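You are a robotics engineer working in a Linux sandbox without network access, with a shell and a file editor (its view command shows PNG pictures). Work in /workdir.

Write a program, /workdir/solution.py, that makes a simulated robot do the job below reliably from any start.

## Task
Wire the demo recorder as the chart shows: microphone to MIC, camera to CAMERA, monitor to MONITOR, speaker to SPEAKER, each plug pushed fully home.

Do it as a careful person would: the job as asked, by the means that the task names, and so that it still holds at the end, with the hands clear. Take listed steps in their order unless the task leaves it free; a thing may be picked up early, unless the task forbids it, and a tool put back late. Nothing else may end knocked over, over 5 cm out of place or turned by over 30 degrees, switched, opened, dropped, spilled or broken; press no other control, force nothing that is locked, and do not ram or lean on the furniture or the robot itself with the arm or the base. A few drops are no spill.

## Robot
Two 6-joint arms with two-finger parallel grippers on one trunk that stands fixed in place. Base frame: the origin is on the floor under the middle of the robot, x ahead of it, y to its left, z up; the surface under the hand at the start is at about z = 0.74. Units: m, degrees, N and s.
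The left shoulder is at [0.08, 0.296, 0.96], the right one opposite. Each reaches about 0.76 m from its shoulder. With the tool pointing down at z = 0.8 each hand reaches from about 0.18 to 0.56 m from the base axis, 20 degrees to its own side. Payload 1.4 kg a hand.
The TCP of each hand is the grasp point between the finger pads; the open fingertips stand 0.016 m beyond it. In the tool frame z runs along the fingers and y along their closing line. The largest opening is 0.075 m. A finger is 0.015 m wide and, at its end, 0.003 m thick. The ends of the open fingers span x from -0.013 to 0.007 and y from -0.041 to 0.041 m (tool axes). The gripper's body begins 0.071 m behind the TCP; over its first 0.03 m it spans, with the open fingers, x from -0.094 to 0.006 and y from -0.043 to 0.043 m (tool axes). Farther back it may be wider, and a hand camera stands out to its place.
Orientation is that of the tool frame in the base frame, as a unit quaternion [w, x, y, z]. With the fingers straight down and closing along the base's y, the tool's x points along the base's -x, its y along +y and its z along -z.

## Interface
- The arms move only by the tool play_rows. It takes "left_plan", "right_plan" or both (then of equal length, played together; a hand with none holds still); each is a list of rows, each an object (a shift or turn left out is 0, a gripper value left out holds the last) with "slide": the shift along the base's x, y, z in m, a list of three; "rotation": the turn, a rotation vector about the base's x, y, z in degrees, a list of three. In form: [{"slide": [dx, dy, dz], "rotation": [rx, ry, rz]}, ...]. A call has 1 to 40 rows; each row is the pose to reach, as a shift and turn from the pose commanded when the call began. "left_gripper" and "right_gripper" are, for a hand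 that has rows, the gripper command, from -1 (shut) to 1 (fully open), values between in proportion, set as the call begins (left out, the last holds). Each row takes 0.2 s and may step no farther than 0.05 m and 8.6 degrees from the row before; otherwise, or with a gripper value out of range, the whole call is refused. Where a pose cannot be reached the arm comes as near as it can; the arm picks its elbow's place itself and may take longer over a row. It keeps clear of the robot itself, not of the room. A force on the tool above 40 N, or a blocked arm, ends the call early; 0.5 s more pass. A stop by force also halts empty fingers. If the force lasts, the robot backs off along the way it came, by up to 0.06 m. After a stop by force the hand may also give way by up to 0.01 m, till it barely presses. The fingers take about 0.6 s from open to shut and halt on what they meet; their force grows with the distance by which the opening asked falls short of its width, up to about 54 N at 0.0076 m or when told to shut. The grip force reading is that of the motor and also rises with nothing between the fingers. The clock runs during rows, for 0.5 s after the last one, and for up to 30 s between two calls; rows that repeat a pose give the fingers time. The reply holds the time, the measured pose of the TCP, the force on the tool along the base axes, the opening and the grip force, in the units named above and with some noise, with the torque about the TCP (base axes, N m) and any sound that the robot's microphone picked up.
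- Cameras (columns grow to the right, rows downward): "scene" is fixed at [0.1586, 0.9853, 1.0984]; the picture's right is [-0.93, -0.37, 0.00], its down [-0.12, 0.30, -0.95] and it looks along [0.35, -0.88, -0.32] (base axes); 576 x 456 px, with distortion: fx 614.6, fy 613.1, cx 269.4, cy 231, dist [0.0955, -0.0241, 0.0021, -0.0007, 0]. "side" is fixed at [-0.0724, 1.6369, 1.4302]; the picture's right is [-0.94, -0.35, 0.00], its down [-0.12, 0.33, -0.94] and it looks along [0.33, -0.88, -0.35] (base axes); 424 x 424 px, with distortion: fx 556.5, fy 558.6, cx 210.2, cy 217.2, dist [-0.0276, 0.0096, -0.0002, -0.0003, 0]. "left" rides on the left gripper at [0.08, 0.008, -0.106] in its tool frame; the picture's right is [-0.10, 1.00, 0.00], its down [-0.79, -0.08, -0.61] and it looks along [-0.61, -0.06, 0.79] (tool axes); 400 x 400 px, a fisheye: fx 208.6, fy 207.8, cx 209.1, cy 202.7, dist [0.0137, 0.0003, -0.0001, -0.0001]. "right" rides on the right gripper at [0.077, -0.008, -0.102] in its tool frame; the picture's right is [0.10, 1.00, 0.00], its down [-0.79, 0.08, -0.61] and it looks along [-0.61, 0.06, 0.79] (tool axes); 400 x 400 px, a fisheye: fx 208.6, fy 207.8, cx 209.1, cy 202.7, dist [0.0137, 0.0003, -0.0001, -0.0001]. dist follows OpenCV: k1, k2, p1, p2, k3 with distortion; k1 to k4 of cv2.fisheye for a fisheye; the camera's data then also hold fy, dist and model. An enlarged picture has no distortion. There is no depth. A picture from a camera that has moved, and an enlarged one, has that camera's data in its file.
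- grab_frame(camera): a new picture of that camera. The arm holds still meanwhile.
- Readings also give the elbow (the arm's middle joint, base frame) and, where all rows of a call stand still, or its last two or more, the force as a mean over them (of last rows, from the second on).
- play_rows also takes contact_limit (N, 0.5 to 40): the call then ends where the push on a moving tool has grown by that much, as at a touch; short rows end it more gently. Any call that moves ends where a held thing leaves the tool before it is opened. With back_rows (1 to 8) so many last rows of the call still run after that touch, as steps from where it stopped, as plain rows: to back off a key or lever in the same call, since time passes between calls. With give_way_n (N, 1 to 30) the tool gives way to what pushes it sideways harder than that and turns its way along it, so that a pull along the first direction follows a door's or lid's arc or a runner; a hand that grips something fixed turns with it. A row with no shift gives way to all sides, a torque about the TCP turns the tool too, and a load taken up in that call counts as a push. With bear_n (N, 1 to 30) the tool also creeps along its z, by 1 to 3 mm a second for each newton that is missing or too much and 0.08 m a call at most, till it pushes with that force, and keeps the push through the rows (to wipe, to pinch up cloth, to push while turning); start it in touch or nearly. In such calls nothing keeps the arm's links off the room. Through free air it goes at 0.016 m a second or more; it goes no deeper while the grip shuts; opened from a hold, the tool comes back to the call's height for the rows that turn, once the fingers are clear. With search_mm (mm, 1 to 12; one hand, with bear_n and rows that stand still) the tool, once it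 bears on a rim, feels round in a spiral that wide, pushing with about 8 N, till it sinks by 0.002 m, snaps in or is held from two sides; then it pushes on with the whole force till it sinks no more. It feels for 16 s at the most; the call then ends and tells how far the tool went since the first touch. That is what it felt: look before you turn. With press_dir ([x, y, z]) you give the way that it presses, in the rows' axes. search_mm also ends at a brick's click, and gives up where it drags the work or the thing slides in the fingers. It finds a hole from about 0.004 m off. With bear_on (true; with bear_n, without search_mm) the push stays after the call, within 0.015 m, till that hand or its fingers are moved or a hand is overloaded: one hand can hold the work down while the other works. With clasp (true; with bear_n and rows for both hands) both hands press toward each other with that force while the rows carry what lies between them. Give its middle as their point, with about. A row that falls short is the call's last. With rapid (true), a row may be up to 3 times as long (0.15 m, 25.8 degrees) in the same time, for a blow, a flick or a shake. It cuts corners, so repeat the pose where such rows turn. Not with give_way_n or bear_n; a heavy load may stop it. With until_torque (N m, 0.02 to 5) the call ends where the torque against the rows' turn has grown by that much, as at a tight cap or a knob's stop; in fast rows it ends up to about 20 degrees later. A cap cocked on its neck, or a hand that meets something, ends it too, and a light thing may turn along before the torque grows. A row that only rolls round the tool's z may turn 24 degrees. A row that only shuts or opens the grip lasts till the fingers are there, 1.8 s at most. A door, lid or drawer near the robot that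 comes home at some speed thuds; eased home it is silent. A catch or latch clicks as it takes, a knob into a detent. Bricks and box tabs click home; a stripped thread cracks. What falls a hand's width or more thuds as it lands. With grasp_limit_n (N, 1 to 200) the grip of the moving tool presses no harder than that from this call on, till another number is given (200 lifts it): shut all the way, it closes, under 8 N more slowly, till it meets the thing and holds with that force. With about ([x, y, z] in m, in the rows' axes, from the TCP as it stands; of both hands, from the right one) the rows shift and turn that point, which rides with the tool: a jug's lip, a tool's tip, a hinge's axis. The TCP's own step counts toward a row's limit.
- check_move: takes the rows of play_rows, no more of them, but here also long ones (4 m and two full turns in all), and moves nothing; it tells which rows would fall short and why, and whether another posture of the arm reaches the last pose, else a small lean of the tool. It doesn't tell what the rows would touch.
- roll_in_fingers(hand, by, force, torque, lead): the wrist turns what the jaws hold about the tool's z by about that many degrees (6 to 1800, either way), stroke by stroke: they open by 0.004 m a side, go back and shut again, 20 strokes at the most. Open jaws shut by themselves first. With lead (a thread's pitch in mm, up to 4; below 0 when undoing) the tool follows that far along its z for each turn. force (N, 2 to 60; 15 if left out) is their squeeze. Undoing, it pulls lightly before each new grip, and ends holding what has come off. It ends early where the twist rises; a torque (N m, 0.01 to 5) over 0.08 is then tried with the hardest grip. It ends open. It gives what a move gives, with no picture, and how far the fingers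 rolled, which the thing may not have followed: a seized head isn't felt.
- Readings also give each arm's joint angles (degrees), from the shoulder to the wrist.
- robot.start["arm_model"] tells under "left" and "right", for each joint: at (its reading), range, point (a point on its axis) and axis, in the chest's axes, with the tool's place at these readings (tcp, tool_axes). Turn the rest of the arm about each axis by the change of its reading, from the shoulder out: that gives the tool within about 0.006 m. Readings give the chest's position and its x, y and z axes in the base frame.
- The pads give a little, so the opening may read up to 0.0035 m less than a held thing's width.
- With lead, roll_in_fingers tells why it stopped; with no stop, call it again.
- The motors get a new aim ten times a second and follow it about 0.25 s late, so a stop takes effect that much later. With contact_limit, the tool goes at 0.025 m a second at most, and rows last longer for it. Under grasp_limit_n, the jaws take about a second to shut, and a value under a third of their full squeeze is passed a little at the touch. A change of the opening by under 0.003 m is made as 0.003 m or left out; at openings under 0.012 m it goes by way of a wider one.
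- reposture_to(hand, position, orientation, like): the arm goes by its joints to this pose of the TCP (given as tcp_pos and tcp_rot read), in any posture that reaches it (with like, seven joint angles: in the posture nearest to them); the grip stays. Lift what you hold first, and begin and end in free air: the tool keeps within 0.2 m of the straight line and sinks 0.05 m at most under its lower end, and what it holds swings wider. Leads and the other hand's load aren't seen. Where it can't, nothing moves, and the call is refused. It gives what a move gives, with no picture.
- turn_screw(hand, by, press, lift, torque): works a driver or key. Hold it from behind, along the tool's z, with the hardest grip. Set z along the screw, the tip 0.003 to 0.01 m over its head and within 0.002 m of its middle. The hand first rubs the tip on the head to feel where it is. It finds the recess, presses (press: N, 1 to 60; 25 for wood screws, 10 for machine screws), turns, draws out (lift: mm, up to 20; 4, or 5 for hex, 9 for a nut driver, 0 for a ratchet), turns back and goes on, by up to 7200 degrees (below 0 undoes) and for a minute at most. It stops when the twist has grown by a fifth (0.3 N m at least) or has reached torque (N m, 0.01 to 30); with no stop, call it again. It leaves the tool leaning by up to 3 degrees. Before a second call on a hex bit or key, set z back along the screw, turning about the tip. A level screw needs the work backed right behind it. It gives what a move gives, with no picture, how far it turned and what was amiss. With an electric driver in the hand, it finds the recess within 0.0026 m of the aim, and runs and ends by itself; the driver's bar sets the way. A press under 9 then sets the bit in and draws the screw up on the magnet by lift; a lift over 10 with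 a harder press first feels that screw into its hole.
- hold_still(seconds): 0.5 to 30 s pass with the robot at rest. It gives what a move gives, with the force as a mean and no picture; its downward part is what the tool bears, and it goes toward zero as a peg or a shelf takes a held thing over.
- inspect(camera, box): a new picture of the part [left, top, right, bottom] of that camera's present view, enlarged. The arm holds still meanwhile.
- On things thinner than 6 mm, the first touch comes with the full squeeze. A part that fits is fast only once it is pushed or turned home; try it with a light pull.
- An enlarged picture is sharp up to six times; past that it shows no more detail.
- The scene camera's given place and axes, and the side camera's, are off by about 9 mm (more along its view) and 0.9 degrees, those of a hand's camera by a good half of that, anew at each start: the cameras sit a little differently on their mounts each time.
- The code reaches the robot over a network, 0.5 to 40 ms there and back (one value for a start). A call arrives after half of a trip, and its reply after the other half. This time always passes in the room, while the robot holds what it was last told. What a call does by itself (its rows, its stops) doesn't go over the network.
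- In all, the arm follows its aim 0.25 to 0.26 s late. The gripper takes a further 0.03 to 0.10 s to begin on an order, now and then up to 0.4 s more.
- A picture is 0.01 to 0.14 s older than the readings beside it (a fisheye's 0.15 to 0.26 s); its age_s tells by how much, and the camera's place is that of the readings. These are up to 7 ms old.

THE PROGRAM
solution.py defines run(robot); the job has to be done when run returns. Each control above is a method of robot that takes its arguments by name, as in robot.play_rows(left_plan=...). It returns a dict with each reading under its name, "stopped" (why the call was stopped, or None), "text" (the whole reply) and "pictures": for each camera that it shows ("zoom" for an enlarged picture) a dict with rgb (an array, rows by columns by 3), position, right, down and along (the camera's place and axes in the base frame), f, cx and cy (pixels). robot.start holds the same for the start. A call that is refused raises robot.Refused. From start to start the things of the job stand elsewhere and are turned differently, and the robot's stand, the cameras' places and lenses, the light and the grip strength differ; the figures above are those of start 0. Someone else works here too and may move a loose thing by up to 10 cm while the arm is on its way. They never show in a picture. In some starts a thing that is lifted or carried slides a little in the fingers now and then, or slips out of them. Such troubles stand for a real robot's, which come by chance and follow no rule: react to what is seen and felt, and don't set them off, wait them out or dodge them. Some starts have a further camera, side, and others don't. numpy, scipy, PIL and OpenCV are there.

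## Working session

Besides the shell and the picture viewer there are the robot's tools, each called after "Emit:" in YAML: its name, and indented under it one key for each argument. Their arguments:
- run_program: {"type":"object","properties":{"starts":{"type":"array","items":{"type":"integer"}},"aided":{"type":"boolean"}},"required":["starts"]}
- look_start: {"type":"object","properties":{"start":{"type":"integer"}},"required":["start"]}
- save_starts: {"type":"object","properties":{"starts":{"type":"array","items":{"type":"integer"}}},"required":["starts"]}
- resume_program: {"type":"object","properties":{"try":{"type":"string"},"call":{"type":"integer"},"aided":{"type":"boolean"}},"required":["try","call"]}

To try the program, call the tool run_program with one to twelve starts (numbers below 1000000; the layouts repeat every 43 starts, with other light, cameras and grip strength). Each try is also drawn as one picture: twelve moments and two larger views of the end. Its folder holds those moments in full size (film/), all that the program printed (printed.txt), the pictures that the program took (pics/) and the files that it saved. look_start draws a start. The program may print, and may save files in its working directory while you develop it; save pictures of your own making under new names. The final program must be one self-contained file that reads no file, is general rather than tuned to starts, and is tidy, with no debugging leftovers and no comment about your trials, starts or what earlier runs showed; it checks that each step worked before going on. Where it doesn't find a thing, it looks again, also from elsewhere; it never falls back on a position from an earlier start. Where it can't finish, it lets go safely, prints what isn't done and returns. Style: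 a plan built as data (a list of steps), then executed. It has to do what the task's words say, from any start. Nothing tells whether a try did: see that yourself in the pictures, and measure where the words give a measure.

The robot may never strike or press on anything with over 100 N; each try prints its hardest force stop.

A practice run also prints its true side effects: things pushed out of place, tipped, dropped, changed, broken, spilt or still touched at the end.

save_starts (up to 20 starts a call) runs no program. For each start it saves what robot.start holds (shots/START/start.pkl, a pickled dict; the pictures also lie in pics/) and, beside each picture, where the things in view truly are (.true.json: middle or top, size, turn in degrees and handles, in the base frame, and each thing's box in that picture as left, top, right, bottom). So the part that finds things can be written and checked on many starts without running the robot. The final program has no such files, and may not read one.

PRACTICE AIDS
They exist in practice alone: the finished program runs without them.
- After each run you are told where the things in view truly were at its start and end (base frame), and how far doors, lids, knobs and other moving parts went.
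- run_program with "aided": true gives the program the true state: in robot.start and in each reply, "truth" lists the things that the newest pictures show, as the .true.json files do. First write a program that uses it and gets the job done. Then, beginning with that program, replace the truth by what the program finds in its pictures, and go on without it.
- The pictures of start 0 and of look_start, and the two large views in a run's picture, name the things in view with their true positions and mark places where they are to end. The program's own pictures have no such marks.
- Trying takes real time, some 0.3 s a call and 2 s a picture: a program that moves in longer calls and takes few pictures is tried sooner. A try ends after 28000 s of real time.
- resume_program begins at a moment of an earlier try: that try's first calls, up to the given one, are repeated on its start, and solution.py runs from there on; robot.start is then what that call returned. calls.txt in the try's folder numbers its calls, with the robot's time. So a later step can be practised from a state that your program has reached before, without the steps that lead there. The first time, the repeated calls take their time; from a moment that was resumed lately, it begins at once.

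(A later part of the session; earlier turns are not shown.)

Emit:
run_program:
  starts: [4306,4309,4318,4322,4325,4341,4304,4319,4321,4337,4330,4334]

```text
start 4306: the program ran to its end; ended at 1086 s after 759 calls; force stops 0; side effects: none; picture: runs/026_start4306/film.png
truly, at the start (base frame, m): red microphone lead middle [0.498, 0.334, 0.744]; red microphone plug middle [0.352, 0.326, 0.747], turned 83.0 degrees; red microphone plug middle [0.638, 0.291, 0.747], turned -97.0 degrees; grey video lead middle [0.548, 0.418, 0.743]; grey video plug middle [0.413, 0.402, 0.746], turned 86.0 degrees; grey video plug middle [0.68, 0.382, 0.746], turned -94.0 degrees; black video lead middle [0.587, -0.439, 0.743]; black video plug middle [0.469, -0.371, 0.746], turned 71.0 degrees; black video plug middle [0.722, -0.458, 0.746], turned -109.0 degrees; green speaker lead middle [0.499, -0.368, 0.743]; green speaker plug middle [0.364, -0.344, 0.746], turned 91.0 degrees; green speaker plug middle [0.636, -0.339, 0.746], turned -89.0 degrees
truly, at the end (base frame, m): red microphone lead middle [0.369, 0.152, 0.764]; red microphone plug middle [0.444, 0.069, 0.78], turned -90.0 degrees; red microphone plug middle [0.444, 0.24, 0.78], turned -90.0 degrees; grey video lead middle [0.36, 0.08, 0.767]; grey video plug middle [0.433, 0.013, 0.78], turned -91.0 degrees; grey video plug middle [0.433, 0.151, 0.781], turned -90.0 degrees; black video lead middle [0.361, -0.109, 0.765]; black video plug middle [0.433, -0.044, 0.78], turned -89.0 degrees; black video plug middle [0.433, -0.181, 0.78], turned -91.0 degrees; green speaker lead middle [0.37, -0.184, 0.768]; green speaker plug middle [0.436, -0.099, 0.78], turned -89.0 degrees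; green speaker plug middle [0.436, -0.275, 0.78], turned -90.0 degrees
Not done: green plug in speaker: the plug did not snap home

start 4309: the program ran to its end; ended at 720 s after 471 calls; force stops 0; side effects: none; picture: runs/026_start4309/film.png
truly, at the start (base frame, m): red microphone lead middle [0.589, 0.347, 0.744]; red microphone plug middle [0.449, 0.305, 0.747], turned 97.0 degrees; red microphone plug middle [0.734, 0.339, 0.747], turned -83.0 degrees; grey video lead middle [0.502, 0.409, 0.743]; grey video plug middle [0.373, 0.368, 0.746], turned 97.0 degrees; grey video plug middle [0.638, 0.399, 0.746], turned -83.0 degrees; black video lead middle [0.554, -0.441, 0.743]; black video plug middle [0.421, -0.413, 0.746], turned 89.0 degrees; black video plug middle [0.688, -0.419, 0.746], turned -91.0 degrees; green speaker lead middle [0.423, -0.403, 0.745]; green speaker plug middle [0.297, -0.349, 0.746], turned 77.0 degrees; green speaker plug middle [0.562, -0.407, 0.746], turned -103.0 degrees; wiring chart middle [0.724, 0.01, 0.873], turned -90.0 degrees
truly, at the end (base frame, m): red microphone lead middle [0.369, 0.102, 0.765]; red microphone plug middle [0.444, 0.019, 0.78], turned -90.0 degrees; red microphone plug middle [0.443, 0.19, 0.78], turned -90.0 degrees; grey video lead middle [0.36, 0.03, 0.767]; grey video plug middle [0.433, -0.037, 0.78], turned -91.0 degrees; grey video plug middle [0.433, 0.101, 0.781], turned -90.0 degrees; black video lead middle [0.361, -0.159, 0.765]; black video plug middle [0.433, -0.093, 0.78], turned -90.0 degrees; black video plug middle [0.433, -0.231, 0.78], turned -91.0 degrees; green speaker lead middle [0.369, -0.234, 0.769]; green speaker plug middle [0.436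, -0.149, 0.78], turned -89.0 degrees; green speaker plug middle [0.436, -0.325, 0.78], turned -89.0 degrees

start 4318: the program ran to its end; ended at 781 s after 503 calls; force stops 0; side effects: none; picture: runs/026_start4318/film.png
truly, at the start (base frame, m): red microphone lead middle [0.485, 0.447, 0.744]; red microphone plug middle [0.343, 0.413, 0.747], turned 93.0 degrees; red microphone plug middle [0.63, 0.429, 0.747], turned -87.0 degrees; grey video lead middle [0.567, 0.381, 0.743]; grey video plug middle [0.432, 0.364, 0.746], turned 86.0 degrees; grey video plug middle [0.698, 0.346, 0.746], turned -94.0 degrees; black video lead middle [0.568, -0.331, 0.744]; black video plug middle [0.439, -0.29, 0.746], turned 83.0 degrees; black video plug middle [0.704, -0.321, 0.746], turned -97.0 degrees; green speaker lead middle [0.426, -0.28, 0.743]; green speaker plug middle [0.31, -0.205, 0.746], turned 68.0 degrees; green speaker plug middle [0.562, -0.307, 0.746], turned -112.0 degrees
truly, at the end (base frame, m): red microphone lead middle [0.369, 0.202, 0.764]; red microphone plug middle [0.444, 0.119, 0.78], turned -90.0 degrees; red microphone plug middle [0.444, 0.29, 0.78], turned -90.0 degrees; grey video lead middle [0.36, 0.13, 0.767]; grey video plug middle [0.433, 0.063, 0.78], turned -91.0 degrees; grey video plug middle [0.433, 0.201, 0.78], turned -90.0 degrees; black video lead middle [0.361, -0.06, 0.765]; black video plug middle [0.433, 0.007, 0.78], turned -89.0 degrees; black video plug middle [0.433, -0.131, 0.78], turned -90.0 degrees; green speaker lead middle [0.37, -0.135, 0.769]; green speaker plug middle [0.436, -0.049, 0.78], turned -89.0 degrees; green speaker plug middle [0.436, -0.225, 0.781], turned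 -89.0 degrees

start 4322: the program ran to its end; ended at 740 s after 486 calls; force stops 0; side effects: none; picture: runs/026_start4322/film.png
truly, at the start (base frame, m): red microphone lead middle [0.535, 0.367, 0.745]; red microphone plug middle [0.395, 0.321, 0.747], turned 98.0 degrees; red microphone plug middle [0.681, 0.361, 0.747], turned -82.0 degrees; grey video lead middle [0.478, 0.368, 0.743]; grey video plug middle [0.345, 0.396, 0.746], turned 67.0 degrees; grey video plug middle [0.591, 0.293, 0.746], turned -113.0 degrees; black video lead middle [0.601, -0.456, 0.749]; black video plug middle [0.465, -0.461, 0.746], turned 102.0 degrees; black video plug middle [0.726, -0.405, 0.746], turned -78.0 degrees; green speaker lead middle [0.517, -0.439, 0.743]; green speaker plug middle [0.395, -0.374, 0.746], turned 73.0 degrees
truly, at the end (base frame, m): red microphone lead middle [0.369, 0.152, 0.765]; red microphone plug middle [0.444, 0.069, 0.78], turned -90.0 degrees; red microphone plug middle [0.444, 0.24, 0.78], turned -90.0 degrees; grey video lead middle [0.361, 0.08, 0.767]; grey video plug middle [0.433, 0.013, 0.78], turned -90.0 degrees; grey video plug middle [0.433, 0.151, 0.781], turned -90.0 degrees; black video lead middle [0.36, -0.11, 0.766]; black video plug middle [0.433, -0.044, 0.78], turned -89.0 degrees; black video plug middle [0.433, -0.181, 0.78], turned -90.0 degrees; green speaker lead middle [0.369, -0.184, 0.771]; green speaker plug middle [0.436, -0.099, 0.78], turned -90.0 degrees; green speaker plug middle [0.436, -0.275, 0.781], turned -90.0 degrees

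start 4325: the program ran to its end; ended at 913 s after 570 calls; force stops 1, the hardest at 40 N; side effects: none; picture: runs/026_start4325/film.png
truly, at the start (base frame, m): red microphone lead middle [0.635, 0.415, 0.745]; red microphone plug middle [0.49, 0.417, 0.747], turned 80.0 degrees; red microphone plug middle [0.769, 0.361, 0.747], turned -101.0 degrees; grey video lead middle [0.612, 0.416, 0.744]; grey video plug middle [0.491, 0.35, 0.746], turned 110.0 degrees; grey video plug middle [0.746, 0.446, 0.747], turned -62.0 degrees; black video lead middle [0.599, -0.345, 0.743]; black video plug middle [0.474, -0.292, 0.746], turned 78.0 degrees; black video plug middle [0.735, -0.349, 0.746], turned -102.0 degrees; green speaker lead middle [0.522, -0.298, 0.748]; green speaker plug middle [0.387, -0.274, 0.746], turned 90.0 degrees; green speaker plug middle [0.659, -0.274, 0.746], turned -90.0 degrees
truly, at the end (base frame, m): red microphone lead middle [0.422, 0.201, 0.76]; red microphone plug middle [0.494, 0.119, 0.78], turned -90.0 degrees; red microphone plug middle [0.494, 0.29, 0.78], turned -90.0 degrees; grey video lead middle [0.476, 0.323, 0.748]; grey video plug middle [0.409, 0.204, 0.755], turned 159.0 degrees; grey video plug middle [0.572, 0.428, 0.746], turned -23.0 degrees; black video lead middle [0.411, -0.06, 0.768]; black video plug middle [0.483, 0.007, 0.78], turned -89.0 degrees; black video plug middle [0.483, -0.131, 0.781], turned -90.0 degrees; green speaker lead middle [0.419, -0.135, 0.771]; green speaker plug middle [0.486, -0.049, 0.78], turned -89.0 degrees; green speaker plug middle [0.486, -0.225, 0.78], turned -90.0 degrees
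Not done: grey plug in CAMERA: the plug is no longer there
Not done: grey plug in camera: the lead's other plug is not in

start 4341: the program ran to its end; ended at 759 s after 494 calls; force stops 0; side effects: none; picture: runs/026_start4341/film.png
truly, at the start (base frame, m): red microphone lead middle [0.468, 0.405, 0.744]; red microphone plug middle [0.332, 0.353, 0.747], turned 101.0 degrees; red microphone plug middle [0.614, 0.407, 0.747], turned -79.0 degrees; grey video lead middle [0.428, 0.513, 0.743]; grey video plug middle [0.295, 0.484, 0.746], turned 92.0 degrees; grey video plug middle [0.562, 0.492, 0.746], turned -88.0 degrees; black video lead middle [0.599, -0.356, 0.743]; black video plug middle [0.47, -0.311, 0.746], turned 82.0 degrees; black video plug middle [0.734, -0.351, 0.746], turned -99.0 degrees; green speaker lead middle [0.448, -0.309, 0.743]; green speaker plug middle [0.313, -0.278, 0.746], turned 88.0 degrees; green speaker plug middle [0.585, -0.289, 0.746], turned -92.0 degrees
truly, at the end (base frame, m): red microphone lead middle [0.369, 0.202, 0.765]; red microphone plug middle [0.444, 0.119, 0.78], turned -90.0 degrees; red microphone plug middle [0.444, 0.29, 0.78], turned -90.0 degrees; grey video lead middle [0.36, 0.13, 0.766]; grey video plug middle [0.433, 0.063, 0.78], turned -91.0 degrees; grey video plug middle [0.433, 0.201, 0.78], turned -90.0 degrees; black video lead middle [0.361, -0.059, 0.766]; black video plug middle [0.433, 0.007, 0.78], turned -89.0 degrees; black video plug middle [0.433, -0.131, 0.78], turned -90.0 degrees; green speaker lead middle [0.369, -0.135, 0.768]; green speaker plug middle [0.436, -0.049, 0.78], turned -89.0 degrees; green speaker plug middle [0.436,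 -0.225, 0.78], turned -89.0 degrees

start 4304: the program ran to its end; ended at 840 s after 543 calls; force stops 0; side effects: none; picture: runs/026_start4304/film.png
truly, at the start (base frame, m): red microphone lead middle [0.468, 0.511, 0.744]; red microphone plug middle [0.326, 0.475, 0.747], turned 94.0 degrees; red microphone plug middle [0.614, 0.497, 0.747], turned -86.0 degrees; grey video lead middle [0.442, 0.565, 0.743]; grey video plug middle [0.308, 0.542, 0.746], turned 89.0 degrees; grey video plug middle [0.575, 0.536, 0.746], turned -91.0 degrees; black video lead middle [0.547, -0.259, 0.743]; black video plug middle [0.433, -0.186, 0.746], turned 68.0 degrees; black video plug middle [0.681, -0.284, 0.746], turned -112.0 degrees; green speaker lead middle [0.481, -0.151, 0.744]; green speaker plug middle [0.362, -0.082, 0.746], turned 72.0 degrees; green speaker plug middle [0.62, -0.168, 0.746], turned -108.0 degrees
truly, at the end (base frame, m): red microphone lead middle [0.369, 0.302, 0.766]; red microphone plug middle [0.444, 0.219, 0.78], turned -90.0 degrees; red microphone plug middle [0.444, 0.39, 0.78], turned -90.0 degrees; grey video lead middle [0.36, 0.23, 0.768]; grey video plug middle [0.433, 0.163, 0.78], turned -91.0 degrees; grey video plug middle [0.433, 0.301, 0.781], turned -90.0 degrees; black video lead middle [0.361, 0.041, 0.765]; black video plug middle [0.433, 0.106, 0.78], turned -89.0 degrees; black video plug middle [0.433, -0.031, 0.78], turned -91.0 degrees; green speaker lead middle [0.371, -0.034, 0.768]; green speaker plug middle [0.436, 0.051, 0.78], turned -89.0 degrees; green speaker plug middle [0.436, -0.125, 0.781], turned -90.0 degrees

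start 4319: the program ran to its end; ended at 803 s after 526 calls; force stops 0; side effects: none; picture: runs/026_start4319/film.png
truly, at the start (base frame, m): red microphone lead middle [0.543, 0.341, 0.744]; red microphone plug middle [0.399, 0.316, 0.747], turned 90.0 degrees; red microphone plug middle [0.687, 0.314, 0.747], turned -90.0 degrees; grey video lead middle [0.486, 0.472, 0.743]; grey video plug middle [0.37, 0.401, 0.746], turned 111.0 degrees; grey video plug middle [0.62, 0.495, 0.746], turned -69.0 degrees; black video lead middle [0.545, -0.413, 0.743]; black video plug middle [0.421, -0.358, 0.746], turned 77.0 degrees; black video plug middle [0.681, -0.418, 0.746], turned -103.0 degrees; green speaker lead middle [0.443, -0.41, 0.745]; green speaker plug middle [0.308, -0.381, 0.746], turned 87.0 degrees; green speaker plug middle [0.581, -0.393, 0.746], turned -96.0 degrees
truly, at the end (base frame, m): red microphone lead middle [0.369, 0.152, 0.764]; red microphone plug middle [0.444, 0.069, 0.78], turned -90.0 degrees; red microphone plug middle [0.444, 0.24, 0.78], turned -90.0 degrees; grey video lead middle [0.36, 0.079, 0.768]; grey video plug middle [0.433, 0.013, 0.78], turned -90.0 degrees; grey video plug middle [0.433, 0.151, 0.781], turned -90.0 degrees; black video lead middle [0.361, -0.11, 0.765]; black video plug middle [0.433, -0.044, 0.78], turned -89.0 degrees; black video plug middle [0.433, -0.181, 0.78], turned -90.0 degrees; green speaker lead middle [0.369, -0.185, 0.768]; green speaker plug middle [0.436, -0.099, 0.78], turned -89.0 degrees; green speaker plug middle [0.436, -0.275, 0.78], turned -89.0 degrees

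start 4321: the program ran to its end; ended at 716 s after 478 calls; force stops 0; side effects: none; picture: runs/026_start4321/film.png
truly, at the start (base frame, m): red microphone lead middle [0.47, 0.393, 0.744]; red microphone plug middle [0.33, 0.351, 0.747], turned 97.0 degrees; red microphone plug middle [0.616, 0.384, 0.747], turned -83.0 degrees; grey video lead middle [0.446, 0.475, 0.743]; grey video plug middle [0.312, 0.452, 0.746], turned 89.0 degrees; grey video plug middle [0.579, 0.446, 0.746], turned -91.0 degrees; black video lead middle [0.532, -0.293, 0.749]; black video plug middle [0.397, -0.274, 0.746], turned 92.0 degrees; black video plug middle [0.664, -0.262, 0.746], turned -88.0 degrees; green speaker lead middle [0.431, -0.325, 0.743]; green speaker plug middle [0.295, -0.301, 0.746], turned 91.0 degrees; green speaker plug middle [0.567, -0.298, 0.746], turned -89.0 degrees
truly, at the end (base frame, m): red microphone lead middle [0.37, 0.202, 0.764]; red microphone plug middle [0.444, 0.119, 0.78], turned -90.0 degrees; red microphone plug middle [0.444, 0.29, 0.78], turned -90.0 degrees; grey video lead middle [0.361, 0.13, 0.765]; grey video plug middle [0.433, 0.063, 0.78], turned -91.0 degrees; grey video plug middle [0.433, 0.201, 0.78], turned -90.0 degrees; black video lead middle [0.361, -0.06, 0.767]; black video plug middle [0.433, 0.007, 0.78], turned -89.0 degrees; black video plug middle [0.433, -0.131, 0.78], turned -91.0 degrees; green speaker lead middle [0.368, -0.135, 0.771]; green speaker plug middle [0.436, -0.049, 0.78], turned -89.0 degrees; green speaker plug middle [0.436, -0.225, 0.78], turned -90.0 degrees

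start 4337: the program ran to its end; ended at 963 s after 565 calls; force stops 0; side effects: none; picture: runs/026_start4337/film.png
truly, at the start (base frame, m): red microphone lead middle [0.591, 0.556, 0.744]; red microphone plug middle [0.446, 0.541, 0.747], turned 86.0 degrees; red microphone plug middle [0.731, 0.517, 0.747], turned -96.0 degrees; grey video lead middle [0.469, 0.523, 0.75]; grey video plug middle [0.362, 0.44, 0.746], turned 117.0 degrees; grey video plug middle [0.6, 0.561, 0.746], turned -63.0 degrees; black video lead middle [0.493, -0.321, 0.743]; black video plug middle [0.358, -0.329, 0.746], turned 104.0 degrees; black video plug middle [0.616, -0.263, 0.746], turned -76.0 degrees; green speaker lead middle [0.47, -0.258, 0.743]; green speaker plug middle [0.333, -0.247, 0.746], turned 96.0 degrees; green speaker plug middle [0.603, -0.219, 0.746], turned -84.0 degrees; mixing palette middle [0.654, -0.671, 0.929], turned -89.0 degrees
truly, at the end (base frame, m): red microphone lead middle [0.369, 0.302, 0.765]; red microphone plug middle [0.444, 0.219, 0.78], turned -90.0 degrees; red microphone plug middle [0.444, 0.39, 0.78], turned -90.0 degrees; grey video lead middle [0.318, 0.759, 0.644]; grey video plug middle [0.334, 0.697, 0.755], turned 110.0 degrees; grey video plug middle [0.318, 0.76, 0.5], turned -70.0 degrees; black video lead middle [0.361, 0.04, 0.765]; black video plug middle [0.433, 0.106, 0.78], turned -89.0 degrees; black video plug middle [0.433, -0.031, 0.78], turned -90.0 degrees; green speaker lead middle [0.369, -0.035, 0.768]; green speaker plug middle [0.436, 0.051, 0.78], turned -89.0 degrees; green speaker plug middle [0.436, -0.125, 0.78], turned -90.0 degrees
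Not done: grey plug in CAMERA: no loose grey plug was found
Not done: grey plug in camera: the lead's other plug is not in

start 4330: the program ran to its end; ended at 719 s after 467 calls; force stops 0; side effects: none; picture: runs/026_start4330/film.png
truly, at the start (base frame, m): red microphone lead middle [0.536, 0.461, 0.744]; red microphone plug middle [0.413, 0.386, 0.747], turned 115.0 degrees; red microphone plug middle [0.678, 0.483, 0.747], turned -67.0 degrees; grey video lead middle [0.594, 0.468, 0.745]; grey video plug middle [0.46, 0.481, 0.746], turned 69.0 degrees; grey video plug middle [0.717, 0.41, 0.746], turned -104.0 degrees; black video lead middle [0.585, -0.34, 0.743]; black video plug middle [0.45, -0.327, 0.746], turned 95.0 degrees; black video plug middle [0.716, -0.302, 0.746], turned -85.0 degrees; green speaker lead middle [0.458, -0.39, 0.743]; green speaker plug middle [0.34, -0.318, 0.746], turned 69.0 degrees; green speaker plug middle [0.594, -0.414, 0.746], turned -111.0 degrees
truly, at the end (base frame, m): red microphone lead middle [0.369, 0.202, 0.764]; red microphone plug middle [0.444, 0.119, 0.78], turned -90.0 degrees; red microphone plug middle [0.443, 0.29, 0.78], turned -90.0 degrees; grey video lead middle [0.36, 0.129, 0.766]; grey video plug middle [0.433, 0.063, 0.78], turned -91.0 degrees; grey video plug middle [0.433, 0.201, 0.78], turned -89.0 degrees; black video lead middle [0.362, -0.06, 0.765]; black video plug middle [0.433, 0.006, 0.78], turned -89.0 degrees; black video plug middle [0.433, -0.131, 0.78], turned -90.0 degrees; green speaker lead middle [0.369, -0.135, 0.768]; green speaker plug middle [0.436, -0.049, 0.78], turned -89.0 degrees; green speaker plug middle [0.436, -0.225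, 0.78], turned -90.0 degrees

start 4334: the program ran to its end; ended at 693 s after 453 calls; force stops 0; side effects: none; picture: runs/026_start4334/film.png
truly, at the start (base frame, m): red microphone lead middle [0.51, 0.411, 0.749]; red microphone plug middle [0.38, 0.345, 0.747], turned 107.0 degrees; red microphone plug middle [0.655, 0.43, 0.747], turned -73.0 degrees; grey video lead middle [0.587, 0.48, 0.743]; grey video plug middle [0.467, 0.414, 0.746], turned 108.0 degrees; grey video plug middle [0.722, 0.496, 0.746], turned -72.0 degrees; black video lead middle [0.607, -0.283, 0.748]; black video plug middle [0.474, -0.251, 0.746], turned 87.0 degrees; black video plug middle [0.741, -0.264, 0.746], turned -93.0 degrees; green speaker lead middle [0.5, -0.327, 0.743]; green speaker plug middle [0.365, -0.297, 0.746], turned 88.0 degrees
truly, at the end (base frame, m): red microphone lead middle [0.419, 0.252, 0.764]; red microphone plug middle [0.494, 0.169, 0.78], turned -90.0 degrees; red microphone plug middle [0.493, 0.34, 0.78], turned -91.0 degrees; grey video lead middle [0.41, 0.18, 0.768]; grey video plug middle [0.483, 0.114, 0.78], turned -92.0 degrees; grey video plug middle [0.483, 0.251, 0.781], turned -90.0 degrees; black video lead middle [0.41, -0.009, 0.767]; black video plug middle [0.483, 0.057, 0.78], turned -89.0 degrees; black video plug middle [0.483, -0.081, 0.78], turned -91.0 degrees; green speaker lead middle [0.419, -0.085, 0.77]; green speaker plug middle [0.486, 0.001, 0.78], turned -89.0 degrees; green speaker plug middle [0.486, -0.175, 0.78], turned -90.0 degrees
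```

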